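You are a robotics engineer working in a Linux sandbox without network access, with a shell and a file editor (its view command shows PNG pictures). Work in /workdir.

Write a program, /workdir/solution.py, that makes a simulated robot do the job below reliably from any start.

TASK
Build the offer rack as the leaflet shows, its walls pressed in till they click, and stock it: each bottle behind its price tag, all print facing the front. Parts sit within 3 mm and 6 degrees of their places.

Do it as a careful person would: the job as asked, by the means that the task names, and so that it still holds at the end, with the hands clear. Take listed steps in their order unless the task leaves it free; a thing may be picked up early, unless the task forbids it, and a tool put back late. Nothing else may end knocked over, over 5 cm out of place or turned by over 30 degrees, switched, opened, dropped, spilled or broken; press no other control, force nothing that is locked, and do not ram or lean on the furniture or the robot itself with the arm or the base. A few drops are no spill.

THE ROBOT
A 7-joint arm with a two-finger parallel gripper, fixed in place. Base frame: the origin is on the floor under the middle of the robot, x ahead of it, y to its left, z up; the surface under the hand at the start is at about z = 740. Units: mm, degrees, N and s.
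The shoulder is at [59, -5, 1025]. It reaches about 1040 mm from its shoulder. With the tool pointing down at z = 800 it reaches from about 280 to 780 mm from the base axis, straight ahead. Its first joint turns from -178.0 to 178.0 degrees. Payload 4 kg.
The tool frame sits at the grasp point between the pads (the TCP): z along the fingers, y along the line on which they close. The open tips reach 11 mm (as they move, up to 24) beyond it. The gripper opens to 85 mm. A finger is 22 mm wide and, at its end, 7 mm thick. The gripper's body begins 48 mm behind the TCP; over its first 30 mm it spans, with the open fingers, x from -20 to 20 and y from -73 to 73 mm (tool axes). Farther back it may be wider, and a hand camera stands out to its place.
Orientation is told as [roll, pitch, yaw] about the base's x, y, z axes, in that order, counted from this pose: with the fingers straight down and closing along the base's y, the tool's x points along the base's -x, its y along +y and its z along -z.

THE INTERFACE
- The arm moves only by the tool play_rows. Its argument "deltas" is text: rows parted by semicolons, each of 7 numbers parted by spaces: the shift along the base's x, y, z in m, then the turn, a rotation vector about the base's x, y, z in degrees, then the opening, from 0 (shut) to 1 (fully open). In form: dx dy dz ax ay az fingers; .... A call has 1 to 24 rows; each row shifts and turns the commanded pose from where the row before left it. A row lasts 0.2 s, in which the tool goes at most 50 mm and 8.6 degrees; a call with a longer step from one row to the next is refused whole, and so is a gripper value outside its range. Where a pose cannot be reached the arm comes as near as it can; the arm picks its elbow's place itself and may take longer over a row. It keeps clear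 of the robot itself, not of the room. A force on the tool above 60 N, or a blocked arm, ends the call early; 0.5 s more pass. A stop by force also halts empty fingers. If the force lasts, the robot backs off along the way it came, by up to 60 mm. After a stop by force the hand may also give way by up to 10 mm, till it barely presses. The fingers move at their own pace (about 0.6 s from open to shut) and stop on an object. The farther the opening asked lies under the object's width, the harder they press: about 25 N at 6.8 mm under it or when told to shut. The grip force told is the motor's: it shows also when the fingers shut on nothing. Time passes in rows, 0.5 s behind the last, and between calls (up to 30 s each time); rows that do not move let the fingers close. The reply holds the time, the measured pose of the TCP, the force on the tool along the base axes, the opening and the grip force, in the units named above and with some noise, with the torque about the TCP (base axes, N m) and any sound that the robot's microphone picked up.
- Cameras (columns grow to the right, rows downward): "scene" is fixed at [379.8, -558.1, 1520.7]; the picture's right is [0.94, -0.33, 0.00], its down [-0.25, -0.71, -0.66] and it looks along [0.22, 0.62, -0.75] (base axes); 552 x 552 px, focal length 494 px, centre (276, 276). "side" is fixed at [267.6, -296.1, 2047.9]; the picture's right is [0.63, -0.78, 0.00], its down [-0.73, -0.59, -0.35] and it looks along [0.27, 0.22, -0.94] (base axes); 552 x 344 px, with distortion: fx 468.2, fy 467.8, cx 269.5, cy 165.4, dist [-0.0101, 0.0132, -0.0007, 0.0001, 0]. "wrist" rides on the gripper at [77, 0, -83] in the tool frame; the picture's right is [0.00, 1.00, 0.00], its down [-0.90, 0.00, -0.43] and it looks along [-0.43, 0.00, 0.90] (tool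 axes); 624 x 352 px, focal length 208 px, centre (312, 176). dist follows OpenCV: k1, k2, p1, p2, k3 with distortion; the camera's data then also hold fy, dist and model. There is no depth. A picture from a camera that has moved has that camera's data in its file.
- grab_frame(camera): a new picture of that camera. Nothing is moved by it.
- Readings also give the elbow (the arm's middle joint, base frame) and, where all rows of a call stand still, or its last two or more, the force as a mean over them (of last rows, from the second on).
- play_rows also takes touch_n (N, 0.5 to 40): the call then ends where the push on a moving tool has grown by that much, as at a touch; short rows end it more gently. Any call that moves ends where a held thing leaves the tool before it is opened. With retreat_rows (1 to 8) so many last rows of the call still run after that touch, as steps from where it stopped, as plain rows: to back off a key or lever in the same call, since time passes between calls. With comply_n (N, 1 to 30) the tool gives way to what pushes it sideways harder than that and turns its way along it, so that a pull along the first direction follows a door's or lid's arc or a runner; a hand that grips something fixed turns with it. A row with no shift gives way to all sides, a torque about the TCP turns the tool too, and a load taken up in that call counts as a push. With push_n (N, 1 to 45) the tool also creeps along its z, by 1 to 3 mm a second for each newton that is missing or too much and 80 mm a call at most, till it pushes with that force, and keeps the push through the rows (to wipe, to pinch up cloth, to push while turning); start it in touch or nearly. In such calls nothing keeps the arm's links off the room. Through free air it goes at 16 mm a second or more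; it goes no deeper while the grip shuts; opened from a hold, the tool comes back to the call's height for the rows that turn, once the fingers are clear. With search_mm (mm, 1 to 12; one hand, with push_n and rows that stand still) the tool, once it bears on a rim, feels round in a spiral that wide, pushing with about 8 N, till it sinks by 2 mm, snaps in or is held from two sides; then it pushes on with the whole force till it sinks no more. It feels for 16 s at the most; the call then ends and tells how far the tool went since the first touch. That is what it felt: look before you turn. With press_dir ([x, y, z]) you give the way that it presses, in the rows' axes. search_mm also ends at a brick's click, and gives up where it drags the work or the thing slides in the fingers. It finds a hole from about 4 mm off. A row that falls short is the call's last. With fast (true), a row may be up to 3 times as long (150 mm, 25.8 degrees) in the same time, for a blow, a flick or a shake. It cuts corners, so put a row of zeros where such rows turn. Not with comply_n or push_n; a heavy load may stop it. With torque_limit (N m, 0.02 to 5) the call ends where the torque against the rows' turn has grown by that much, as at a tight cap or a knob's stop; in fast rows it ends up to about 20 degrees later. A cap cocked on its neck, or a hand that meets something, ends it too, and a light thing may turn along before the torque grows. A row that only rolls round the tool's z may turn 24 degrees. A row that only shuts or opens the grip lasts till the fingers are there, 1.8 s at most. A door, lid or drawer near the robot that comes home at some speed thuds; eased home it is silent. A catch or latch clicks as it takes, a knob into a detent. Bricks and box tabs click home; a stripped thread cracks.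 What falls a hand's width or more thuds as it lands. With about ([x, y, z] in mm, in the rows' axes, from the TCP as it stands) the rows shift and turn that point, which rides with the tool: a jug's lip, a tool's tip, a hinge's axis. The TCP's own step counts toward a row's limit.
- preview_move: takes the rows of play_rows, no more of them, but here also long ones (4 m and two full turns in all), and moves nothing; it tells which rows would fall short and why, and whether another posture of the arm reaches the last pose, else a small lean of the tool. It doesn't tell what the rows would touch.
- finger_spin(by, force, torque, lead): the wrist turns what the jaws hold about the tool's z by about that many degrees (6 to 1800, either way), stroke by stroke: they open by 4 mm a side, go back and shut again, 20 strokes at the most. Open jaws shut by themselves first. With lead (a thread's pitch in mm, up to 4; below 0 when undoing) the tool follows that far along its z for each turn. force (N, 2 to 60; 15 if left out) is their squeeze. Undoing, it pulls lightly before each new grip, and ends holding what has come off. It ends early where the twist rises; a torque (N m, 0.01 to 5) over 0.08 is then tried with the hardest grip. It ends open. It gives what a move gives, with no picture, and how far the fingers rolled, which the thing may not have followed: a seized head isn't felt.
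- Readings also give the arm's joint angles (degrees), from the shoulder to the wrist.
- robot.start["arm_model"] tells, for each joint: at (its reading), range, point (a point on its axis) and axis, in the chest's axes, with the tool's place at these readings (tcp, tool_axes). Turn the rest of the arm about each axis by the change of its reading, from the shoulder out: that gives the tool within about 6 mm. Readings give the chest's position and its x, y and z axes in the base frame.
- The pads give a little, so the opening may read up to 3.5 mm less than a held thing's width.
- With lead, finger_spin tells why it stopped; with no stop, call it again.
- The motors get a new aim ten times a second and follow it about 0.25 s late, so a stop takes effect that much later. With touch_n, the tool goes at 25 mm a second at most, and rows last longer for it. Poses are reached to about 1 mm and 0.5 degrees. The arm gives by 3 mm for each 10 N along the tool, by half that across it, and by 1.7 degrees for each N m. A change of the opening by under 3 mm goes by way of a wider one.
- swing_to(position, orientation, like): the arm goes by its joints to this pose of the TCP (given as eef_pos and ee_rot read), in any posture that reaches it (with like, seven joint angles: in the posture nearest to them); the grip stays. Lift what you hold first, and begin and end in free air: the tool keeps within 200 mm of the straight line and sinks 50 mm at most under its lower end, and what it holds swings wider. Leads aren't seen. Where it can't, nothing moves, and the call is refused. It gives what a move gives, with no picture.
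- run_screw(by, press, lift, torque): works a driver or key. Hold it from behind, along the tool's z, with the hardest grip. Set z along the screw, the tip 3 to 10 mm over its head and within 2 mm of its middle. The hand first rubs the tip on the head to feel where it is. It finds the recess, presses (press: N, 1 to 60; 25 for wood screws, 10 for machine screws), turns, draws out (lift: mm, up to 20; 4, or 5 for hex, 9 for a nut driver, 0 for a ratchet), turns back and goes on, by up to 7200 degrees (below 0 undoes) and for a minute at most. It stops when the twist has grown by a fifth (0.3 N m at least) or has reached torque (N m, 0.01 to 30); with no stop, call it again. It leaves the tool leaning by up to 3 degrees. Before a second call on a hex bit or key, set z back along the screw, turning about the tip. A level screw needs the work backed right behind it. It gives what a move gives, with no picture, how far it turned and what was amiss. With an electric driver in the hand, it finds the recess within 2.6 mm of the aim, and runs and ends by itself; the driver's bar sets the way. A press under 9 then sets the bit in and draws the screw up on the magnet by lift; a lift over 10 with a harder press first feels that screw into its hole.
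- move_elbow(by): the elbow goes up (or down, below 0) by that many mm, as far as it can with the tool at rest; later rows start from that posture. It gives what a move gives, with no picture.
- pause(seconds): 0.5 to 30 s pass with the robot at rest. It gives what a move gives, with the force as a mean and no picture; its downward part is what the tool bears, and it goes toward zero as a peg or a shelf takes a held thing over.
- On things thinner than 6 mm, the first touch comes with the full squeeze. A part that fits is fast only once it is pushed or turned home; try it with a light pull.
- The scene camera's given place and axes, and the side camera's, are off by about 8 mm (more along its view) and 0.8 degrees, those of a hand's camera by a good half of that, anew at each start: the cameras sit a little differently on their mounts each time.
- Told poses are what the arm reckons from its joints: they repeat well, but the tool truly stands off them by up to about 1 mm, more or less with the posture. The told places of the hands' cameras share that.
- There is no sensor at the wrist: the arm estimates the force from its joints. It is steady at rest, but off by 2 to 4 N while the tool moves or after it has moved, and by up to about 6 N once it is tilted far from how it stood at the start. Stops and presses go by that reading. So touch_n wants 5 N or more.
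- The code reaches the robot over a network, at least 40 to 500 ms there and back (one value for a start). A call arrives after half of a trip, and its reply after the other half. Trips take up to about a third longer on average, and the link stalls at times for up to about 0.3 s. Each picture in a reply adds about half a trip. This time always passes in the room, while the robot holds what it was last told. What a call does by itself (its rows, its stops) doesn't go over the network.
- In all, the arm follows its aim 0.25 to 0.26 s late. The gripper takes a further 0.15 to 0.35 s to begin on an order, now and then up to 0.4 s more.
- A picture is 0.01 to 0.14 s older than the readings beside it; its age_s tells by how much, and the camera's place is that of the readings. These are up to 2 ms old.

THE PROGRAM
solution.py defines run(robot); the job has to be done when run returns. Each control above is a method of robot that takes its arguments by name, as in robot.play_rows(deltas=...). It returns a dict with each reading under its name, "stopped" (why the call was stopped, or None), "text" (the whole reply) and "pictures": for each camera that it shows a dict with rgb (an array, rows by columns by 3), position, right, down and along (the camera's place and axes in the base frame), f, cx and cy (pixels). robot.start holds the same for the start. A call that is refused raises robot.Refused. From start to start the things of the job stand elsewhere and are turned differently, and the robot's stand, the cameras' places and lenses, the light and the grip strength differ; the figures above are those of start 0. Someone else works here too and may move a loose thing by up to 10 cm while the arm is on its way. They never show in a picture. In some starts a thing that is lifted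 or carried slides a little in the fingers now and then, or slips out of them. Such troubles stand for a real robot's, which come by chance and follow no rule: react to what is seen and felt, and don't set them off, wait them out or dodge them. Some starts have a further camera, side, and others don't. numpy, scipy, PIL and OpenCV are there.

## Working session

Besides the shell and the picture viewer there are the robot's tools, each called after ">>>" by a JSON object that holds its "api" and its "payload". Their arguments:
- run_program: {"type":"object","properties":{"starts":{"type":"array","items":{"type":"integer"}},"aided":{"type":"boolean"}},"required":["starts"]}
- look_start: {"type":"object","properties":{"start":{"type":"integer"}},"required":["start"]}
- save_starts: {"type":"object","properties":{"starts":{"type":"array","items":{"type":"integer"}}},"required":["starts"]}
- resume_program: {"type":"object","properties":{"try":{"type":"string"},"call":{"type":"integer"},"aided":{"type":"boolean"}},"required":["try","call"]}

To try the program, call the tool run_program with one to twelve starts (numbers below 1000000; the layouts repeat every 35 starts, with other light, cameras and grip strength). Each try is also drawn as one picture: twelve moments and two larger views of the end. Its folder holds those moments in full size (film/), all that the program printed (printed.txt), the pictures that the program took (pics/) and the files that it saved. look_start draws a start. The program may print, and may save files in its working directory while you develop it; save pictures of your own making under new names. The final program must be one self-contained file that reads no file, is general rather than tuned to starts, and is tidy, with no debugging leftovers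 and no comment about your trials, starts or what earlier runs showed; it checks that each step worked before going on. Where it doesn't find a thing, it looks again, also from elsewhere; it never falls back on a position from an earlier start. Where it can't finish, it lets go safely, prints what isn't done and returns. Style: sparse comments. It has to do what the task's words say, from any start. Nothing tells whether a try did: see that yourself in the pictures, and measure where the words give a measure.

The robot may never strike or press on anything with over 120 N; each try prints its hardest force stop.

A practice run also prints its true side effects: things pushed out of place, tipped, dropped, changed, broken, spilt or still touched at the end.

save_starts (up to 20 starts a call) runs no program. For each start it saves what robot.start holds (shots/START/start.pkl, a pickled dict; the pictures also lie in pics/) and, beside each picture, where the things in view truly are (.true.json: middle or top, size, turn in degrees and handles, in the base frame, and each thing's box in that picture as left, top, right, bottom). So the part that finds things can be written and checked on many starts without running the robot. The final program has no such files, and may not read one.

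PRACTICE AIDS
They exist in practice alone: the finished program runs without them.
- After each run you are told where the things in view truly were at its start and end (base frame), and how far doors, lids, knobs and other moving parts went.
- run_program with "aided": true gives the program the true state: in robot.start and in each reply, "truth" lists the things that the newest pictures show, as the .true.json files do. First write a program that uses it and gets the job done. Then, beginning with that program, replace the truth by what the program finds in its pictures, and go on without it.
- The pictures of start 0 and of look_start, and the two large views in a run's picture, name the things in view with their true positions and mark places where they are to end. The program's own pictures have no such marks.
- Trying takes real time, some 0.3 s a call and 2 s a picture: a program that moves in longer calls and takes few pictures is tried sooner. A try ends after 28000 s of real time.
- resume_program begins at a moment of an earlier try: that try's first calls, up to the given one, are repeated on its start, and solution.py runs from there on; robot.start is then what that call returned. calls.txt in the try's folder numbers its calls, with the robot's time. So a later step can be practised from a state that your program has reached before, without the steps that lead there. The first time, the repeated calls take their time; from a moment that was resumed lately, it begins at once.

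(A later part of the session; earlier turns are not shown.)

```bash
cd /workdir && sed -n 385,470p runs/019_start148/log.txt | cut -c1-220; sed -n 1,273p src/b_shapes.py
```

```text
283 t627.5 follow<go<travel<travel  [346.8, 103.4, 872.1] [22.1, 0.0, -164.6] F[1.3, 0.0, -1.4] g85.1/0.0 q[40, 22, 0, 123, 27, 48, -45]  
284 PIC
285 t628.8 follow<go<travel<travel  [346.9, 102.9, 910.3] [22.0, 0.1, -164.6] F[0.8, 1.7, 0.3] g85.1/0.2 q[39, 17, 0, 120, 25, 55, -41]  
286 t630.8 swing<travel<travel<views_from<examine  [294.8, 293.5, 872.2] [0.2, 0.1, -164.6] F[1.2, 0.3, 0.8] g85.1/0.0 q[51, 23, -1, 114, 1, 43, -36]  
287 t631.7 follow<go<travel<travel  [294.9, 294.0, 833.7] [0.1, 0.0, -164.6] F[0.9, 0.0, -0.5] g85.1/0.1 q[51, 27, -1, 117, 1, 36, -37]  
288 PIC
289 t632.8 follow<go<travel<travel  [294.7, 293.5, 872.4] [0.0, 0.1, -164.6] F[1.8, 0.6, -1.3] g85.1/0.1 q[50, 23, -1, 115, 1, 42, -36]  
290 t637.4 swing<travel<travel<views_from<examine  [258.4, 191.9, 901.9] [17.6, 3.7, 105.8] F[1.8, -0.4, -2.5] g85.1/0.0 q[40, 20, 0, 115, -4, 62, -112]  
291 t638.5 follow<go<travel<travel  [257.9, 192.1, 863.9] [17.6, 3.7, 105.8] F[2.6, 0.6, -0.4] g85.1/0.1 q[40, 25, 0, 118, -5, 55, -111]  
292 PIC
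# confirm 3 lutein price tag at [350, 185, 744] e[-1.5, 0.5, -1.1] yaw 0.5 tilt 100/100
# examined 3 lutein price tag at [350, 185, 744] e[-1.5, 0.5, -1.1] yaw 0.5 tilt 100/100
293 t641.7 grip<drag<perform  [257.9, 192.1, 864.1] [17.6, 3.7, 105.8] F[2.5, 0.2, -0.7] g0.0/18.5 q[40, 25, 0, 118, -5, 55, -111]  
294 t642.8 follow<go<travel<travel  [258.0, 192.2, 902.0] [17.5, 3.6, 105.8] F[0.7, 0.3, 0.3] g0.0/18.7 q[40, 20, 0, 115, -4, 62, -112]  
295 t646.8 swing<travel<travel<drag  [348.5, 193.7, 900.1] [21.8, -0.1, -164.6] F[3.0, 1.5, 0.4] g0.0/18.5 q[48, 25, -2, 110, 21, 60, -48]  
296 t647.9 follow<go<travel<travel  [348.1, 194.0, 824.6] [21.9, -0.1, -164.6] F[-0.2, 1.6, -1.7] g0.0/18.6 q[50, 33, 0, 114, 24, 48, -53]  
297 t650.1 follow<approach<drag {'touch_n': 5} [348.1, 194.2, 792.3] [21.8, 0.0, -164.6] F[1.3, -1.2, -1.0] g0.0/18.6 q[50, 37, 1, 115, 26, 43, -55]  
298 t651.9 follow<approach<drag {'touch_n': 5} [348.2, 193.6, 775.8] [21.9, 0.0, -164.6] F[1.8, 1.2, 1.9] g0.0/18.5 q[51, 40, 2, 116, 26, 40, -57]  stopped in row 6: touch; the commanded pose now lies on the row's line, 
299 t653.7 follow<drag<perform {'push_n': 8} [309.5, 183.0, 764.2] [21.8, 0.0, -164.6] F[2.5, 1.1, -0.4] g0.0/18.2 q[55, 39, 3, 122, 27, 35, -62]  
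300 t655.0 follow<withdraw<drag  [309.7, 183.2, 806.8] [21.7, 0.0, -164.6] F[0.9, 2.1, -1.1] g0.0/18.5 q[54, 33, 1, 121, 25, 42, -58]  
# dragged lutein price tag [-39.0, -11.0, 0.0] cost 1 lean 22
301 t656.9 follow<go<travel<travel  [309.3, 183.5, 883.3] [21.6, 0.1, -164.6] F[0.9, -0.1, -0.8] g0.0/18.7 q[52, 23, -1, 117, 21, 55, -52]  
302 t664.0 swing<travel<travel<views_from<examine  [271.6, 278.8, 884.8] [5.8, -21.3, 14.3] F[0.7, 0.0, -0.4] g0.0/18.6 q[26, 16, -44, 136, 62, 28, 74]  
303 t665.0 follow<go<travel<travel  [270.8, 279.2, 847.5] [5.4, -21.5, 14.4] F[1.0, -1.0, 0.3] g0.0/18.6 q[35, 22, -36, 139, 82, 26, 52]  
304 t666.6 grip<views_from<examine  [271.3, 278.5, 847.4] [5.4, -21.5, 14.5] F[0.2, 1.2, 0.7] g85.1/0.1 q[35, 22, -36, 139, 82, 26, 52]  
305 PIC
306 t667.7 follow<go<travel<travel  [271.1, 278.9, 885.1] [5.4, -21.5, 14.5] F[1.1, -0.4, 1.5] g85.1/0.1 q[26, 16, -45, 136, 62, 29, 73]  
307 t671.9 swing<travel<travel<views_from<examine  [320.1, 52.2, 871.8] [0.0, -0.1, -164.6] F[2.1, 0.7, 0.3] g85.1/0.1 q[9, 12, -3, 133, 1, 36, 3]  
308 t673.0 follow<go<travel<travel  [319.1, 52.6, 833.6] [0.0, -0.2, -164.5] F[0.9, 0.5, -0.3] g85.1/0.1 q[9, 18, -2, 136, 2, 26, 2]  
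309 PIC
310 t674.2 follow<go<travel<travel  [319.6, 52.0, 871.9] [0.0, 0.0, -164.5] F[0.5, 0.4, -2.0] g85.1/0.0 q[8, 11, -3, 133, 1, 36, 3]  
311 t678.5 swing<travel<travel<views_from<examine  [417.8, 178.4, 890.5] [9.8, -0.2, -74.6] F[0.4, -1.2, -0.8] g85.1/0.1 q[28, 18, 0, 118, 4, 34, 74]  
312 t679.4 follow<go<travel<travel  [417.8, 178.1, 853.1] [9.8, -0.2, -74.7] F[1.4, -0.3, 0.2] g85.1/0.2 q[28, 23, 0, 121, 5, 27, 73]  
313 PIC
# MISHAP in confirm the lutein price tag is not where it was
# MISHAP in examine the lutein price tag is not where it was
# MISHAP in advance the lutein price tag is not where it was
314 t681.2 follow<withdraw<recover  [417.6, 177.9, 878.0] [9.8, -0.2, -74.7] F[1.7, 0.9, 0.5] g85.1/0.0 q[28, 20, -1, 119, 5, 31, 73]  
315 t685.7 swing<travel<travel<views_from<survey  [430.4, 132.0, 1060.1] [0.0, 0.2, -11.0] F[0.2, -0.5, -1.8] g85.1/0.0 q[18, 12, -2, 90, 0, 78, 149]  
316 PIC
317 t688.0 swing<travel<travel<views_from<survey  [300.8, 334.5, 1059.9] [-0.1, 0.1, 20.3] F[2.2, -1.0, -1.0] g85.1/0.1 q[52, 14, -3, 87, 1, 79, 145]  
318 PIC
319 t692.0 swing<travel<travel<views_from<survey  [436.8, -109.4, 1060.1] [0.2, 0.2, -42.1] F[0.4, 1.5, -1.1] g85.1/0.0 q[-16, 12, 0, 91, 0, 78, 154]  
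320 PIC
321 t700.5 swing<travel<travel<views_from<survey  [686.1, -72.2, 1069.7] [0.3, 12.0, 174.4] F[2.0, 0.0, 0.4] g85.1/0.1 q[-7, 37, 0, 51, 0, 80, 1]  
322 PIC
323 t702.7 swing<travel<travel<views_from<survey  [656.2, 213.5, 1069.5] [0.3, 11.9, -161.9] F[1.8, -1.1, -0.5] g85.1/0.1 q[20, 38, -1, 50, 1, 81, -2]  
324 PIC
325 t704.9 swing<travel<travel<views_from<survey  [512.6, 461.6, 1070.1] [0.3, 11.8, -137.9] F[1.6, 1.2, -0.5] g85.1/0.1 q[45, 40, -1, 45, 2, 83, -4]  
326 PIC
# label unread 7
# found 7 missing [] 
#   plinth at [428, 315, 751] e[-1.0, -0.2, 0.0] yaw 0.3 tilt 0/0 
#   leaflet [-1.0, 0.0, -1.0] 
#   leaflet [92.0, -828.0, -1.0] 
#   lutein bottle at [522, 54, 782] e[-0.7, 0.3, 0.5] yaw -0.2 tilt 0/0 
#   lutein bottle at [552, 136, 782] e[-0.8, 0.4, 0.5] yaw -0.9 tilt 0/0 
#   iron bottle at [646, 143, 782] e[-0.5, 0.1, 0.5] yaw -1.3 tilt 0/0 
#   iron bottle at [434, 154, 782] e[-0.6, 0.7, 0.5] yaw -2.1 tilt 0/0 
#   lutein price tag at [351, 185, 744] e[-1.5, -0.5, -1.1] yaw -0.3 tilt 100/100
327 t714.2 swing<travel<travel<views_from<examine  [347.2, 103.3, 910.3] [21.8, 0.1, -164.2] F[1.0, 1.3, -1.6] g85.1/0.0 q[40, 16, 0, 121, 25, 55, -40]  
328 t715.1 follow<go<travel<travel  [347.2, 103.0, 872.2] [21.9, -0.1, -164.2] F[0.0, 0.9, 0.1] g85.1/0.1 q[40, 21, 1, 124, 27, 48, -44]  
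329 PIC
330 t716.2 follow<go<travel<travel  [347.7, 102.6, 910.3] [21.8, 0.1, -164.2] F[2.6, -0.8, -1.4] g85.1/0.1 q[40, 16, 0, 121, 25, 54, -40]  
331 t718.2 swing<travel<travel<views_from<examine  [293.9, 293.5, 871.3] [0.3, 0.1, -164.1] F[2.5, -1.5, -0.8] g85.1/0.1 q[51, 23, -1, 115, 1, 42, -37]  
332 t719.2 follow<go<travel<travel  [293.5, 292.9, 833.6] [0.2, 0.1, -164.1] F[1.8, 0.3, 0.2] g85.1/0.1 q[51, 27, -1, 117, 1, 36, -37]  
333 PIC
334 t720.3 follow<go<travel<travel  [294.1, 293.3, 872.0] [0.1, 0.2, -164.1] F[-0.7, -0.2, -1.0] g85.1/0.1 q[50, 23, -1, 115, 1, 42, -36]  
335 t724.8 swing<travel<travel<views_from<examine  [257.9, 191.2, 902.3] [17.6, 3.7, 106.1] F[0.3, -0.1, -0.8] g85.1/0.1 q[41, 20, 1, 115, -5, 63, -111]  
336 t725.8 follow<go<travel<travel  [258.1, 191.7, 863.7] [17.7, 3.7, 106.1] F[1.3, -0.2, 1.1] g85.1/0.1 q[41, 25, 1, 118, -5, 56, -110]  
337 PIC
# confirm 3 lutein price tag at [351, 185, 744] e[-1.3, 0.4, -1.1] yaw -0.3 tilt 100/100
# examined 3 lutein price tag at [351, 185, 744] e[-1.3, 0.4, -1.1] yaw -0.3 tilt 100/100
338 t728.9 grip<drag<perform  [258.1, 191.6, 864.2] [17.6, 3.7, 106.1] F[1.2, 0.7, 0.6] g0.0/18.0 q[41, 25, 1, 118, -5, 56, -110]  
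339 t729.9 follow<go<travel<travel  [257.5, 191.1, 902.3] [17.5, 3.6, 106.1] F[2.6, -0.2, -1.5] g0.0/19.0 q[41, 20, 2, 115, -5, 62, -111]  
340 t733.9 swing<travel<travel<drag  [348.5, 193.7, 899.9] [22.1, 0.1, -164.4] F[0.7, 1.3, -1.4] g0.0/18.2 q[50, 25, 0, 110, 21, 60, -47]  
341 t735.1 follow<go<travel<travel  [348.2, 194.0, 824.4] [22.2, 0.0, -164.4] F[0.7, 1.4, -0.7] g0.0/18.8 q[51, 33, 1, 114, 24, 48, -53]  
342 t737.2 follow<approach<drag {'touch_n': 5} [348.4, 194.3, 792.4] [22.1, 0.1, -164.4] F[2.0, 0.1, -0.2] g0.0/18.2 q[51, 38, 2, 115, 25, 43, -55]  
343 t739.1 follow<approach<drag {'touch_n': 5} [349.3, 194.1, 775.8] [22.1, 0.1, -164.4] F[1.2, 0.8, 1.3] g0.0/18.7 q[52, 40, 3, 116, 26, 40, -56]  stopped in row 7: touch; the commanded pose now lies on the row's line, 
344 t740.9 follow<drag<perform {'push_n': 8} [325.2, 160.9, 764.2] [22.1, 0.1, -164.4] F[0.4, 0.7, -1.1] g0.0/18.2 q[53, 39, 5, 124, 29, 33, -60]  
345 t742.2 follow<withdraw<drag  [325.4, 160.7, 806.3] [22.0, 0.1, -164.4] F[1.6, 0.2, 0.1] g0.0/18.2 q[52, 33, 3, 123, 26, 40, -56]  
# dragged lutein price tag [-23.0, -33.0, 0.0] cost 1 lean 22
346 t744.4 follow<go<travel<travel  [325.5, 161.2, 882.3] [21.9, 0.2, -164.4] F[1.7, 2.2, -0.5] g0.0/18.8 q[50, 22, 1, 118, 22, 54, -49]  
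347 t749.4 swing<travel<travel<views_from<examine  [329.3, 252.0, 896.1] [-17.9, 12.7, 148.7] F[0.3, 1.9, 0.2] g0.0/18.9 q[13, 16, -45, 132, 55, 28, -132]  
348 t750.4 follow<go<travel<travel  [328.3, 252.3, 857.5] [-17.8, 12.6, 148.7] F[0.7, 0.9, 0.9] g0.0/19.0 q[23, 21, -34, 136, 74, 23, -152]  
349 t751.9 grip<views_from<examine  [329.4, 252.4, 858.3] [-18.3, 12.8, 148.7] F[2.0, 2.0, -0.3] g85.1/0.1 q[24, 21, -34, 136, 75, 23, -153]  


# ---------------------------------------------------------------- the parts
# A part's frame stands under its middle, with x along its length and the print facing -y.

WOOD, FLOOR, WHITE, RED, BLUE, DARK, PURPLE, YELLOW, OTHER = range(9)
FOOT = 10.0
PLINTH_TOP = 22.0
BESIDE_CAP = 36.0


class Shape:
    period, edge_step, creases_show, clicks = 360, 4.0, False, False

    def paint(self, points):
        return np.full(len(points), self.colour)

    def rests(self):
        """The ways in which it can stand or lie on a level surface."""
        return HERE,

    def lines(self):
        for solid in self.solids:
            yield from solid.creases()

    def distance(self, points):
        return np.min([solid.distance(points) for solid in self.solids], 0)

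    @cached_property
    def corners(self):
        return np.vstack([solid.corners for solid in self.solids])

    @cached_property
    def patches(self):
        """Points spread over the surface, in no order, with their outward areas and their paint."""
        facets = np.vstack([solid.corners[solid.hull.simplices] for solid in self.solids])
        normals = np.vstack([solid.hull.equations[:, :3] for solid in self.solids])
        areas = np.linalg.norm(np.cross(facets[:, 1] - facets[:, 0], facets[:, 2] - facets[:, 0]), axis=1) / 2
        k = np.arange(1, 521)
        facet = np.searchsorted(np.cumsum(areas), k * 0.819173 % 1 * areas.sum())
        a, b = np.sqrt(k * 0.671044 % 1), k * 0.549700 % 1
        points = np.einsum("ij,jik->jk", np.array([1 - a, a * b, a * (1 - b)]), facets[facet])
        plain = (self.distance(points + 0.3 * normals[facet]) > 0) & (self.paint(points) != OTHER)
        return points[plain], normals[facet[plain]] * areas.sum() / len(k), self.paint(points[plain])

    @cached_property
    def area(self):
        return np.linalg.norm(self.patches[1], axis=1).sum()

    @cached_property
    def edges(self):
        """Points along the edges, each with the edge's direction and the normals on its two sides."""
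        found = []
        for start, end, a, b in self.lines():
            steps = max(1, round(np.linalg.norm(end - start) / self.edge_step))
            found += [(start + (k + 0.5) / steps * (end - start), unit(end - start), a, b) for k in range(steps)]
        return np.array(found).transpose(1, 0, 2)


class Plate(Shape):
    """A wall or a price tag: a thin plate on a wider foot."""

    def __init__(self, name, colour, length, height, thick, foot, bite, chamfer=0, panel=None):
        self.name, self.colour, self.panel = name, colour, panel
        self.length, self.height, self.thick, self.foot = length, height, thick, foot
        self.bite, self.chamfer = bite, chamfer
        self.period = 360 if panel else 180
        self.clicks = length > 100
        self.radius = length / 2
        self.edge_step = min(length / 20, 4.0)
        self.width = thick
        self.open_gap, self.lift = 22, 62 if chamfer else 42
        self.release_gap = 14 if self.clicks else 8
        outline = (self.radius, FOOT), (self.radius, height - chamfer), (self.radius - chamfer, height)
        self.solids = (Solid((sx * x, sy * thick / 2, z) for (x, z), sx, sy in product(outline, (-1, 1), (-1, 1))),
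                       box((-foot[0] / 2, -foot[1] / 2, 0), (foot[0] / 2, foot[1] / 2, FOOT + 0.2)))
        face = sheet((-length / 2, 0, FOOT), (length, 0, 0), (0, 0, height - FOOT), 6)
        face = face[length / 2 - abs(face[:, 0]) + height - face[:, 2] >= chamfer - 1]
        top = sheet((-foot[0] / 2, -foot[1] / 2, FOOT), (foot[0], 0, 0), (0, foot[1], 0), 8)
        side = np.array([0, thick / 2, 0])
        self.skin = np.vstack([face + side, face - side, top, top * (1, 1, 0)])

    def paint(self, points):
        colour, top = self.panel or (self.colour, 0)
        x, y, z = points.T
        printed = (y < 0.1 - self.thick / 2) & (z > FOOT + 1) & (abs(x) < self.radius - 1)
        title = printed & (abs(x) < 0.65 * self.radius) & (z < self.height - 1) & bool(self.panel)
        return np.where(printed & (z < top), colour, np.where(title, OTHER, self.colour))

    def rests(self):
        tilt = 90 + np.degrees(np.arctan2((self.foot[1] - self.thick) / 2, self.height - FOOT))
        lying = Pose(np.array([0, self.height / 2, self.foot[1] / 2 + 1]), rot(0, tilt))
        return (HERE, lying, lying @ HALF_TURN)[:3 if self.panel else 2]

    def holds(self):
        """Tool poses in the part's frame, each with a measure of how poor a hold it is."""
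        offsets = (0, -12, 12, -25, 25, -38, 38) if self.clicks else (0, -10, 10)
        for flip, tilt, x in product((0, 180), range(-64, 65, 8), offsets):
            if abs(x) > self.foot[0] / 2 - 9:
                continue
            R = rot(1, tilt) @ rot(2, flip) @ TOOL_DOWN
            tip = np.array([x + 9 * R[0, 2], 0, self.height - self.bite + 11 * abs(R[2, 0])])
            tool = Pose(tip - tip_reach(self.thick) * R[:, 2], R)
            if hand_clearance(tool, self.open_gap, self.skin, first=3) > 6:
                yield tool, (tilt / 26) ** 2 + (x / 22) ** 2

    def foot_holds(self):
        """Holds across the height of the foot for a plate that lies, each with a measure of how poor it is."""
        end = min(self.foot[0] / 2 + 2, BESIDE_CAP)
        for side, x, flip, skew in product((1, -1), (end, -end), (0, 180), (0, 20, -20) if self.length > 120 else (0,)):
            R = rot(2, skew) @ rot(0, -90 * side) @ rot(2, flip) @ TOOL_DOWN
            tip = np.array([x, side * (self.thick / 2 + 11 * abs(R[0, 2])), FOOT / 2])
            yield Pose(tip - tip_reach(FOOT) * R[:, 2], R), abs(skew) / 8


class Bottle(Shape):
    height, radius = 85.0, 24.5
    width, open_gap, release_gap, lift, bite = 40, 60, 47, 94, 18
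    body = (23.5, 0), (24.5, 3), (24.5, 62), (23, 65), (19, 67)
    cap = (19.2, 67), (19.2, 85)
    solids = tuple(Solid(np.vstack([ring(r, z) for r, z in profile])) for profile in (body, cap))
    skin = np.vstack([ring(24.5, z, 24) for z in range(0, 61, 10)] + [ring(r, z, 24) for r, z in (*cap, (20, 76), (10, 85))])

    def __init__(self, name, colour, title):
        self.name, self.colour = name, colour
        # The label's light print: from and to which angle and height, and how light.
        self.blocks = ((-title, title, 40, 52, 0.9), (-46, 46, 28, 36, 0.6), (-32, 32, 19, 24, 0.5),
                       (-160, -75, 19, 51, 0.2), (71, 119, 19, 51, 0.2), (129, 176, 17, 41, 1.0))

    def rests(self):
        lying = Pose(np.array([0, self.height / 2, self.radius]), rot(0, 90))
        return HERE, lying

    def paint(self, points):
        bands = np.array([WHITE, YELLOW, self.colour, WHITE, YELLOW, self.colour])
        return bands[np.searchsorted((5, 15, 55, 67.5, 74), points[:, 2])]

    def holds(self):
        """The hand always leans: square to the bottle, it may drag that aside as it opens."""
        for turn, tilt in product(range(0, 360, 15), filter(None, range(-50, 91, 10))):
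            R = rot(2, turn) @ rot(1, tilt) @ TOOL_DOWN
            higher = 2 * abs(R[2, 0])
            yield Pose((78 + higher) * UP - (tip_reach(self.width) - 11 + higher) * R[:, 2], R), min((tilt / 20) ** 2, abs(tilt) / 14)


class Plinth(Shape):
    name, colour, edge_step, creases_show = "plinth", WHITE, 7.0, True
    size, height, radius = (152.0, 172.0), PLINTH_TOP, 115.0
    pockets = ((0, 63.5, 111.2, 23.2), (0, -48, 111.2, 13.2),
               (-59, 7.5, 13.2, 77.4), (0, 7.5, 13.2, 77.4), (59, 7.5, 13.2, 77.4),
               (-29.5, -69.2, 41.2, 13.2), (29.5, -69.2, 41.2, 13.2))
    solids = box((-76, -86, 0), (76, 86, PLINTH_TOP)),
    skin = sheet((-76, -86, PLINTH_TOP), (152, 0, 0), (0, 172, 0), 8)

    def lines(self):
        yield from super().lines()
        for x, y, width, depth in self.pockets:
            rim = np.array([(x + a * width / 2, y + b * depth / 2, PLINTH_TOP) for a, b in ((-1, -1), (1, -1), (1, 1), (-1, 1))])
            for start, end in zip(rim, np.roll(rim, 1, 0)):
                yield start, end, UP, UP


class Rack(Shape):
    """The plinth together with what has been put on it."""
    name, colour, edge_step = "rack", WHITE, 7.0
    height, radius, skin = Plinth.height, Plinth.radius, Plinth.skin

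    def __init__(self, parts):
        parts = Thing(PLINTH, HERE, HERE), *parts
        self.pieces = [(part.shape, part.place, solid) for part in parts for solid in part.shape.solids]
        self.solids = [Solid(place.apply(solid.corners)) for _, place, solid in self.pieces]

    def paint(self, points):
        nearest = np.argmin([solid.distance(points) for solid in self.solids], 0)
        return np.choose(nearest, [shape.paint(place.local(points)) for shape, place, _ in self.pieces])


class Leaflet(Shape):
    """The leaning board on its base sheet; its frame stands under the middle of its lower edge."""
    name, colour, edge_step = "leaflet", WHITE, 10.0
    height, radius = 265.0, 250.0
    solids = (Solid((x, y, z) for x in (-210, 210) for y, z in ((0, 2), (4, 0), (152, 265), (156, 263))),
              box((-210, 2, 0), (210, 190, 3)))
    skin = np.vstack([sheet((-210, 0, 0), (420, 0, 0), (0, 152, 265), 10),
                      sheet((-210, 190, 0), (420, 0, 0), (0, -38, 265), 20)])


class Table(Shape):
    name, colour = "table", WOOD

    def __init__(self, outline):
        self.solids = Solid(np.vstack([outline - 0.5 * UP, outline - 20 * UP])),
        self.outline = cv2.convexHull(outline[:, :2].astype(np.float32))[:, 0]

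    def inland(self, point):
        """How far the point lies within the edge."""
        return cv2.pointPolygonTest(self.outline, point[:2].tolist(), True)


PLINTH, LEAFLET = Plinth(), Leaflet()
HEADER = Plate("header board", RED, 128, 188, 3, (110, 22), bite=42, panel=(WHITE, 132))
FENCE = Plate("front fence", BLUE, 128, 44, 4, (110, 12), bite=28)
DIVIDER = Plate("divider", DARK, 105, 56, 4, (76.4, 12), bite=33, chamfer=16)
IRON_TAG = Plate("iron price tag", RED, 54, 36, 3, (40, 12), bite=21, panel=(YELLOW, 26.5))
LUTEIN_TAG = Plate("lutein price tag", PURPLE, 54, 36, 3, (40, 12), bite=21, panel=(YELLOW, 26.5))
IRON, LUTEIN = Bottle("iron bottle", RED, 26), Bottle("lutein bottle", PURPLE, 38)

# The leaflet's steps, each with its place in the plinth's frame.
SEAT = PLINTH_TOP - FOOT
STEPS = (
    (HEADER, flat(0, 63.5, 0, SEAT)),
    (FENCE, flat(0, -48, 0, SEAT)),
    (DIVIDER, flat(0, 7.5, 90, SEAT)),
    (DIVIDER, flat(-59, 7.5, 90, SEAT)),
    (DIVIDER, flat(59, 7.5, 90, SEAT)),
    (IRON_TAG, flat(-29.5, -69.2, 0, SEAT)),
    (LUTEIN_TAG, flat(29.5, -69.2, 0, SEAT)),
    (IRON, flat(-29.5, 34.5, 0, PLINTH_TOP)),
    (IRON, flat(-29.5, -19.5, 0, PLINTH_TOP)),
    (LUTEIN, flat(29.5, 34.5, 0, PLINTH_TOP)),
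    (LUTEIN, flat(29.5, -19.5, 0, PLINTH_TOP)),
)
HALF_TURN = flat(0, 0, 180, 0)

# The shifts and turns, along the base's axes, in which a pose may be unknown.
LEVEL, FREE = np.array([1, 1, 0, 0, 0, 1.0]), np.ones(6)


@dataclass(eq=False)
class Thing:
    shape: Shape
    pose: Pose
    place: Pose = None
    askew: bool = False

    @property
    def skin(self):
        return self.pose.apply(self.shape.skin)

    @property
    def upright(self):
        return not self.askew and self.pose.R[2, 2] > 0.99

    @property
    def freedom(self):
        round_about = isinstance(self.shape, Bottle) and self.upright
        return FREE if self.askew else LEVEL * (1, 1, 1, 1, 1, not round_about)

    @property
    def middle(self):
        return self.pose.apply(self.shape.height / 2 * UP)

    def tumbled(self, R):
        """The thing turned about its middle, in its own axes."""
        middle = self.shape.height / 2 * UP
        return Thing(self.shape, self.pose @ Pose(middle - R @ middle, R), askew=True)

    def levelled(self):
        """The thing as it would be if it had sunk into each of its rests on the table."""
        for rest in self.shape.rests():
            axis = 0 if rest is HERE else 2
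            level = Thing(self.shape, flat(0, 0, bearing(self.pose.R[:, axis]) - bearing(rest.R[:, axis])) @ rest)
            yield replace(level, pose=level.pose.shifted((self.middle - level.middle) * (1, 1, 0)))


def ways(shape, pose):
    """The poses that look the same as this one."""
    return [pose, pose @ HALF_TURN] if shape.period == 180 else [pose]


@lru_cache(maxsize=None)
def holds(shape):
    return sorted(shape.holds(), key=lambda hold: hold[1])
```

```bash
cd /workdir && grep -n -B5 '^# dragged' runs/019_start148/log.txt | grep -E 'approach|follow<drag|dragged' | cut -c1-210; sed -n 1,106p src/c_kin.py
```

```text
401-297 t650.1 follow<approach<drag {'touch_n': 5} [348.1, 194.2, 792.3] [21.8, 0.0, -164.6] F[1.3, -1.2, -1.0] g0.0/18.6 q[50, 37, 1, 115, 26, 43, -55]  
402-298 t651.9 follow<approach<drag {'touch_n': 5} [348.2, 193.6, 775.8] [21.9, 0.0, -164.6] F[1.8, 1.2, 1.9] g0.0/18.5 q[51, 40, 2, 116, 26, 40, -57]  stopped in row 6: touch; the commanded pose now lies on th
403-299 t653.7 follow<drag<perform {'push_n': 8} [309.5, 183.0, 764.2] [21.8, 0.0, -164.6] F[2.5, 1.1, -0.4] g0.0/18.2 q[55, 39, 3, 122, 27, 35, -62]  
405:# dragged lutein price tag [-39.0, -11.0, 0.0] cost 1 lean 22
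462-342 t737.2 follow<approach<drag {'touch_n': 5} [348.4, 194.3, 792.4] [22.1, 0.1, -164.4] F[2.0, 0.1, -0.2] g0.0/18.2 q[51, 38, 2, 115, 25, 43, -55]  
463-343 t739.1 follow<approach<drag {'touch_n': 5} [349.3, 194.1, 775.8] [22.1, 0.1, -164.4] F[1.2, 0.8, 1.3] g0.0/18.7 q[52, 40, 3, 116, 26, 40, -56]  stopped in row 7: touch; the commanded pose now lies on th
464-344 t740.9 follow<drag<perform {'push_n': 8} [325.2, 160.9, 764.2] [22.1, 0.1, -164.4] F[0.4, 0.7, -1.1] g0.0/18.2 q[53, 39, 5, 124, 29, 33, -60]  
466:# dragged lutein price tag [-23.0, -33.0, 0.0] cost 1 lean 22
522-387 t831.2 follow<approach<drag {'touch_n': 5} [347.3, 193.2, 794.0] [21.8, -0.2, -164.8] F[2.1, 0.3, 0.3] g0.0/16.2 q[51, 37, 2, 116, 25, 43, -55]  
523-388 t833.2 follow<approach<drag {'touch_n': 5} [347.0, 192.9, 775.9] [21.8, -0.1, -164.7] F[1.2, 0.5, 0.4] g0.0/16.2 q[51, 40, 3, 116, 26, 40, -56]  stopped in row 7: touch; the commanded pose now lies on t
524-389 t835.0 follow<drag<perform {'push_n': 8} [324.5, 159.4, 763.8] [21.8, -0.1, -164.7] F[1.9, 0.0, 0.8] g0.0/16.7 q[52, 39, 5, 124, 28, 33, -59]  
526:# dragged lutein price tag [-23.0, -33.0, 0.0] cost 1 lean 22
583-432 t915.7 follow<approach<drag {'touch_n': 5} [345.1, 192.7, 792.0] [22.2, -0.2, -164.5] F[1.2, 1.1, -0.5] g0.0/18.6 q[51, 37, 2, 116, 26, 43, -55]  
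584-433 t917.5 follow<approach<drag {'touch_n': 5} [344.9, 192.2, 775.9] [22.2, -0.1, -164.5] F[2.1, 0.5, 1.3] g0.0/18.6 q[52, 40, 2, 116, 26, 40, -57]  stopped in row 6: touch; the commanded pose now lies on t
585-434 t919.3 follow<drag<perform {'push_n': 8} [305.9, 195.6, 763.7] [22.3, 0.0, -164.5] F[4.3, -0.8, 3.4] g0.0/18.4 q[57, 40, 3, 120, 26, 37, -62]  
587:# dragged lutein price tag [-40.0, 3.0, 0.0] cost 1 lean 22
727-536 t1145.5 follow<approach<drag {'touch_n': 5} [477.9, 230.4, 803.5] [0.0, 0.0, -152.1] F[-0.1, 0.2, -0.5] g0.0/14.4 q[27, 40, -3, 99, 3, 42, -3]  
728-537 t1146.5 follow<approach<drag {'touch_n': 5} [478.5, 230.8, 800.1] [0.0, 0.0, -152.1] F[1.5, -1.3, -0.2] g0.0/14.9 q[27, 40, -3, 99, 3, 41, -3]  stopped in row 3: touch; the commanded pose now lies on th
729-538 t1148.3 follow<drag<perform {'push_n': 8} [516.3, 215.3, 798.1] [0.0, -0.1, -152.1] F[1.5, 0.2, 2.7] g0.0/14.5 q[23, 43, -3, 93, 3, 44, 0]  
731:# dragged lutein price tag [37.0, -15.0, 0.0] cost 4 lean 0
748-554 t1189.4 follow<approach<drag {'touch_n': 5} [508.4, 206.5, 792.3] [-21.9, 0.1, -23.0] F[1.6, -0.5, -0.1] g0.0/14.8 q[31, 54, -3, 75, 15, 71, 117]  
749-555 t1191.3 follow<approach<drag {'touch_n': 5} [508.5, 207.1, 776.1] [-21.9, 0.2, -23.0] F[1.6, 1.0, 1.6] g0.0/15.2 q[31, 55, -3, 75, 15, 69, 116]  stopped in row 7: touch; the commanded pose now lies on t
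750-556 t1194.3 follow<drag<perform {'push_n': 8} [577.3, 249.0, 775.7] [-21.8, 0.1, -23.1] F[-1.3, -0.7, 8.7] g0.0/14.8 q[31, 66, -3, 50, 15, 83, 120]  
752:# dragged lutein price tag [68.0, 42.0, 0.0] cost 4 lean 22
904-678 t1492.0 follow<approach<drag {'touch_n': 5} [465.9, 148.2, 827.4] [0.1, 0.2, -68.8] F[2.6, 0.1, -0.3] g0.0/17.5 q[18, 33, -2, 107, 2, 40, 90]  
905-679 t1493.9 follow<approach<drag {'touch_n': 5} [467.2, 148.1, 811.3] [0.1, 0.2, -68.8] F[2.2, 0.2, -0.4] g0.0/17.1 q[18, 35, -2, 107, 2, 38, 90]  stopped in row 7: touch; the commanded pose now lies on the
906-680 t1495.6 follow<drag<perform {'push_n': 8} [429.6, 134.0, 792.9] [0.2, 0.2, -68.8] F[3.7, -1.6, 0.0] g0.0/16.9 q[18, 34, -2, 116, 2, 30, 89]  
908:# dragged iron bottle [-37.0, -14.0, 0.0] cost 6 lean 0

# ---------------------------------------------------------------- arm and hand model

SHOULDER = np.array([60.0, 0.0, 1024.7])
UPPER_ARM, FOREARM, HAND = 420.8, 314.4, 309.5
CAMERA = Pose(np.array([77.0, 0, -83]), rot(1, -25.5) @ rot(2, 90))
JOINT_LIMITS = np.array([175, 126, 175, 145, 175, 117, 175.0])
JOINT_COMFORT = np.array([20, 20, 20, 8, 20, 14, 20.0])
SWIVELS = np.array([0, 12, -12, 25, -25, 38, -38, 52, -52, 66, -66.0])


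def forward(q):
    """Tool pose and elbow place at the joint angles q."""
    upper = rot(2, q[0]) @ rot(1, q[1])
    fore = upper @ rot(2, -q[2]) @ rot(1, q[3])
    tool = fore @ rot(2, -q[4]) @ rot(1, q[5]) @ rot(2, 180 - q[6])
    elbow = SHOULDER + UPPER_ARM * upper[:, 2]
    return Pose(elbow + FOREARM * fore[:, 2] + HAND * tool[:, 2], tool), elbow


@lru_cache(maxsize=256)
def postures(pose):
    """Joint angles for each elbow swivel and wrist side, and how awkward they are (inf: out of range)."""
    reach = pose.p - HAND * pose.R[:, 2] - SHOULDER
    span = np.linalg.norm(reach)
    if not 200 < span < UPPER_ARM + FOREARM - 4:
        return np.zeros((2 * len(SWIVELS), 7)), np.full(2 * len(SWIVELS), np.inf)
    line = reach / span
    side = unit(np.cross(UP, line))
    along = (span ** 2 + UPPER_ARM ** 2 - FOREARM ** 2) / (2 * span)
    a = np.radians(SWIVELS)[:, None]
    elbow = along * line + np.sqrt(UPPER_ARM ** 2 - along ** 2) * (np.cos(a) * np.cross(line, side) + np.sin(a) * side)

    def aim(v):
        return np.degrees([np.arctan2(v[:, 1], v[:, 0]), np.arccos(np.clip(unit(v)[:, 2], -1, 1))])

    q1, q2 = aim(elbow)
    frame = rot(2, q1) @ rot(1, q2)
    q3, q4 = aim(np.einsum("nij,ni->nj", frame, reach - elbow))
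    frame = frame @ rot(2, q3) @ rot(1, q4)
    q5, q6 = aim(pose.R[:, 2] @ frame)
    frame = frame @ rot(2, q5) @ rot(1, q6)
    q7, _ = aim(pose.R[:, 0] @ frame)
    q = np.r_[np.c_[q1, q2, -q3, q4, -q5, q6, wrap(180 - q7)], np.c_[q1, q2, -q3, q4, wrap(180 - q5), -q6, wrap(-q7)]]
    room, bend = JOINT_LIMITS - abs(q), abs(q[:, 5])
    cost = (np.tile(SWIVELS, 2) / 45) ** 2 + 4 * (np.maximum(0, 1 - room / JOINT_COMFORT) ** 2).sum(1)
    cost += 4 * np.maximum(0, 1 - bend / 30) ** 2 + 4 * np.maximum(0, 1 - q[:, 3] / 35) ** 2
    cost += (q[:, 4] / 120) ** 4 + 1.5 * (q[:, 5] < 0)
    return q, np.where((room.min(1) > 3) & (bend > 8), cost, np.inf)


def posture(*poses):
    """One elbow place that serves all the poses: (awkwardness, joint angles for each)."""
    qs, costs = map(np.array, zip(*map(postures, poses)))
    cost = costs.max(0)
    cost[abs(np.diff(qs, axis=0)).max((0, 2), initial=0) > 60] = np.inf
    best = cost.argmin()
    return cost[best], qs[:, best]


def tip_reach(gap):
    return 24 - 57.15 * (1 - np.sqrt(1 - ((gap / 2 - 5) / 57.15) ** 2))


def hand_boxes(gap):
    """Boxes (low corner, high corner) in the tool frame; y stands for both sides."""
    tip, g = tip_reach(gap), gap / 2
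    return np.array([
        [(-11, g, tip - 38), (11, g + 13, tip)],
        [(-15, g, tip - 52), (15, g + 30, tip - 38)],
        [(-20, 6, -58), (20, min(g + 43, 74), tip - 50)],
        [(-20, 0, -95), (20, 74, -58)],
        [(-20, 0, -105), (20, 43, -48)],
        [(-38, 0, -270), (38, 38, -103)],
        [(-59, 0, -123), (-30, 20, -84)],
        [(35, 0, -128), (102, 17, -83)],
        [(30, 0, -170), (82, 47, -143)],
        [(-48, 0, -355), (48, 48, -262)],
    ])


def hand_points(gap):
    half = np.vstack([np.array(list(product(*(np.linspace(a, b, int((b - a) / 16) + 2) for a, b in zip(*corners)))))
                      for corners in hand_boxes(gap)])
    return np.vstack([half, half * (1, -1, 1)])


def box_distance(boxes, points):
    outside = np.maximum(np.maximum(boxes[:, :1] - points, points - boxes[:, 1:]), 0)
    return np.sqrt((outside ** 2).sum(2).min(initial=1e6))


def hand_clearance(tool, gap, points, first=0):
    """Least distance from the hand to the points; far ones count as 60 mm."""
    p = tool.local(points)
    p[:, 1] = abs(p[:, 1])
    near = (p[:, 1] < 135) & (abs(p[:, 0] - 20) < 145) & (p[:, 2] < 85)
    return min(60.0, box_distance(hand_boxes(gap)[first:], p[near]))


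def hand_bottom(tool, gap, first=0):
    boxes, up = hand_boxes(gap)[first:], tool.R[2]
    lowest = np.minimum(boxes[:, 0] * up, boxes[:, 1] * up)
    lowest[:, 1] = -boxes[:, 1, 1] * abs(up[1])
    return tool.p[2] + lowest.sum(1).min()
```

```bash
cd /workdir && for f in runs/01[5-9]*/log.txt; do awk -v f=$f '/follow<approach<drag/{a=$0} /follow<drag<perform/{b=$0} /^# dragged/{split(a,x,"[][]");split(b,y,"[][]"); print f, x[2], "->", y[2], $0; want=1; next} want&&/^# (examined|MISHAP in advance)/{print "      ",$0; want=0}' $f; done | sed 's/runs\///; s/\/log.txt//' | cut -c1-170
```

```text
015_start109  ->  # dragged iron price tag [41.0, -113.0, 0.0] cost 4 lean 22
       # examined 2 iron price tag at [653, 56, 744] e[3.7, -7.0, -1.1] yaw 0.4 tilt 100/100
015_start111  ->  # dragged iron bottle [-66.0, 100.0, 0.0] cost 8 lean 22
       # examined 2 iron bottle at [720, 18, 764] e[-0.1, 0.6, 0.5] yaw 180.0 tilt 90/89
015_start112  ->  # dragged front fence [-199.0, -21.0, 0.0] cost 40 lean 0
       # examined 2 front fence at [436, 400, 735] e[0.9, -0.3, -8.6] yaw -0.1 tilt 64/98 askew
015_start112  ->  # dragged front fence [-40.0, 2.0, 0.0] cost 40 lean 0
       # examined 2 front fence at [397, 403, 744] e[0.0, -0.0, -0.3] yaw 0.4 tilt 100/98 askew
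015_start113  ->  # dragged iron bottle [-114.0, -164.0, 0.0] cost 6 lean 0
       # examined 2 iron bottle at [346, -50, 764] e[-0.1, -0.5, 0.5] yaw 179.9 tilt 90/91
016_start120 575.2, 437.3, 773.5 -> 425.4, 484.2, 773.2 # dragged divider [-153.0, 47.0, 0.0] cost 0 lean 22
       # examined 2 divider at [430, 477, 745] e[0.2, 0.1, 0.6] yaw 0.0 tilt 95/95
017_start126 599.7, 206.8, 812.2 -> 635.9, 189.7, 812.4 # dragged iron bottle [36.0, -17.0, 0.0] cost 7 lean 0
       # examined 2 iron bottle at [614, 200, 764] e[0.4, -0.6, -0.5] yaw -179.6 tilt 90/90
017_start126 605.4, 204.8, 812.5 -> 643.4, 187.5, 812.4 # dragged iron bottle [36.0, -17.0, 0.0] cost 6 lean 0
       # examined 2 iron bottle at [633, 193, 764] e[0.6, -0.5, -0.5] yaw 179.9 tilt 90/90
017_start129 588.8, 237.1, 812.6 -> 442.5, 183.1, 812.4 # dragged iron bottle [-150.0, -56.0, 0.0] cost 5 lean 0
       # examined 2 iron bottle at [443, 184, 764] e[-0.4, 0.6, 0.5] yaw 176.3 tilt 90/89
017_start135 616.0, 290.1, 802.0 -> 489.8, 379.9, 766.1 # dragged divider [-132.0, 91.0, 0.0] cost 2 lean 22
       # MISHAP in advance the divider is not where it was
017_start135 609.3, 266.7, 808.2 -> 576.5, 381.9, 766.8 # dragged divider [-33.0, 115.0, 0.0] cost 1 lean 22
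       # MISHAP in advance the divider is not where it was
018_start141 535.0, -7.5, 812.8 -> 608.8, 22.0, 812.2 # dragged iron bottle [74.0, 30.0, 0.0] cost 6 lean 0
       # examined 2 iron bottle at [606, 22, 764] e[2.3, -0.6, 0.5] yaw -179.7 tilt 90/89
018_start142 444.2, 484.8, 774.7 -> 337.3, 428.1, 765.1 # dragged divider [-107.0, -55.0, 0.0] cost 0 lean 0
       # examined 2 divider at [374, 424, 745] e[0.0, 0.6, 0.6] yaw 0.2 tilt 95/95
018_start163 497.0, -216.4, 771.0 -> 498.0, -178.5, 770.9 # dragged divider [0.0, 40.0, 0.0] cost 4 lean 0
       # examined 2 divider at [515, -197, 744] e[-0.9, -1.0, 0.4] yaw -0.4 tilt 82/95 askew
018_start163 370.2, -158.9, 812.5 -> 311.1, -211.0, 812.3 # dragged lutein bottle [-61.0, -52.0, 0.0] cost 4 lean 0
       # examined 2 divider at [515, -197, 744] e[-0.9, -0.7, -0.4] yaw -0.5 tilt 82/95 askew
018_start163 515.5, -196.4, 771.2 -> 543.3, -166.6, 771.1 # dragged divider [26.0, 30.0, 0.0] cost 40 lean 0
       # examined 2 divider at [543, -167, 744] e[-0.4, -1.4, -0.4] yaw -0.7 tilt 82/95 askew
018_start163 542.8, -166.9, 771.2 -> 544.8, -129.4, 771.2 # dragged divider [1.0, 40.0, 0.0] cost 40 lean 0
       # examined 2 divider at [541, -125, 753] e[-4.2, 4.0, 8.9] yaw 1.0 tilt 97/95 askew
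019_start140 657.0, -77.6, 812.3 -> 695.7, -67.3, 811.9 # dragged iron bottle [39.0, 10.0, 0.0] cost 7 lean 0
       # examined 3 iron bottle at [695, -69, 764] e[0.2, -0.4, 0.5] yaw 179.9 tilt 90/89
019_start145 549.5, 34.3, 812.5 -> 582.0, 8.9, 812.3 # dragged iron bottle [32.0, -25.0, 0.0] cost 8 lean 0
       # examined 3 iron bottle at [574, 16, 764] e[-0.3, -1.4, 0.5] yaw 179.7 tilt 90/89
019_start148 348.2, 193.6, 775.8 -> 309.5, 183.0, 764.2 # dragged lutein price tag [-39.0, -11.0, 0.0] cost 1 lean 22
       # MISHAP in advance the lutein price tag is not where it was
019_start148 349.3, 194.1, 775.8 -> 325.2, 160.9, 764.2 # dragged lutein price tag [-23.0, -33.0, 0.0] cost 1 lean 22
       # MISHAP in advance the lutein price tag is not where it was
019_start148 347.0, 192.9, 775.9 -> 324.5, 159.4, 763.8 # dragged lutein price tag [-23.0, -33.0, 0.0] cost 1 lean 22
       # MISHAP in advance the lutein price tag is not where it was
019_start148 344.9, 192.2, 775.9 -> 305.9, 195.6, 763.7 # dragged lutein price tag [-40.0, 3.0, 0.0] cost 1 lean 22
       # MISHAP in advance the lutein price tag is not where it was
019_start148 478.5, 230.8, 800.1 -> 516.3, 215.3, 798.1 # dragged lutein price tag [37.0, -15.0, 0.0] cost 4 lean 0
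       # examined 3 lutein price tag at [505, 199, 744] e[-0.4, -0.3, -1.1] yaw -0.2 tilt 100/100
019_start148 508.5, 207.1, 776.1 -> 577.3, 249.0, 775.7 # dragged lutein price tag [68.0, 42.0, 0.0] cost 4 lean 22
       # examined 3 lutein price tag at [564, 227, 744] e[-0.5, -0.1, -1.1] yaw 0.4 tilt 100/100
019_start148 467.2, 148.1, 811.3 -> 429.6, 134.0, 792.9 # dragged iron bottle [-37.0, -14.0, 0.0] cost 6 lean 0
       # examined 2 iron bottle at [645, 143, 782] e[-0.6, 0.2, 0.5] yaw -1.2 tilt 0/0
019_start149 641.5, 511.5, 772.8 -> 586.5, 458.6, 772.4 # dragged front fence [-58.0, -55.0, 0.0] cost 1 lean 22
       # examined 3 front fence at [593, 461, 744] e[-0.3, -0.3, 0.4] yaw -0.0 tilt 97/98
019_start163 340.1, -29.5, 812.6 -> 539.5, -40.9, 812.3 # dragged iron bottle [200.0, -11.0, 0.0] cost 6 lean 0
       # examined 3 iron bottle at [538, -41, 764] e[-0.2, 0.5, 0.5] yaw 179.9 tilt 90/89
```

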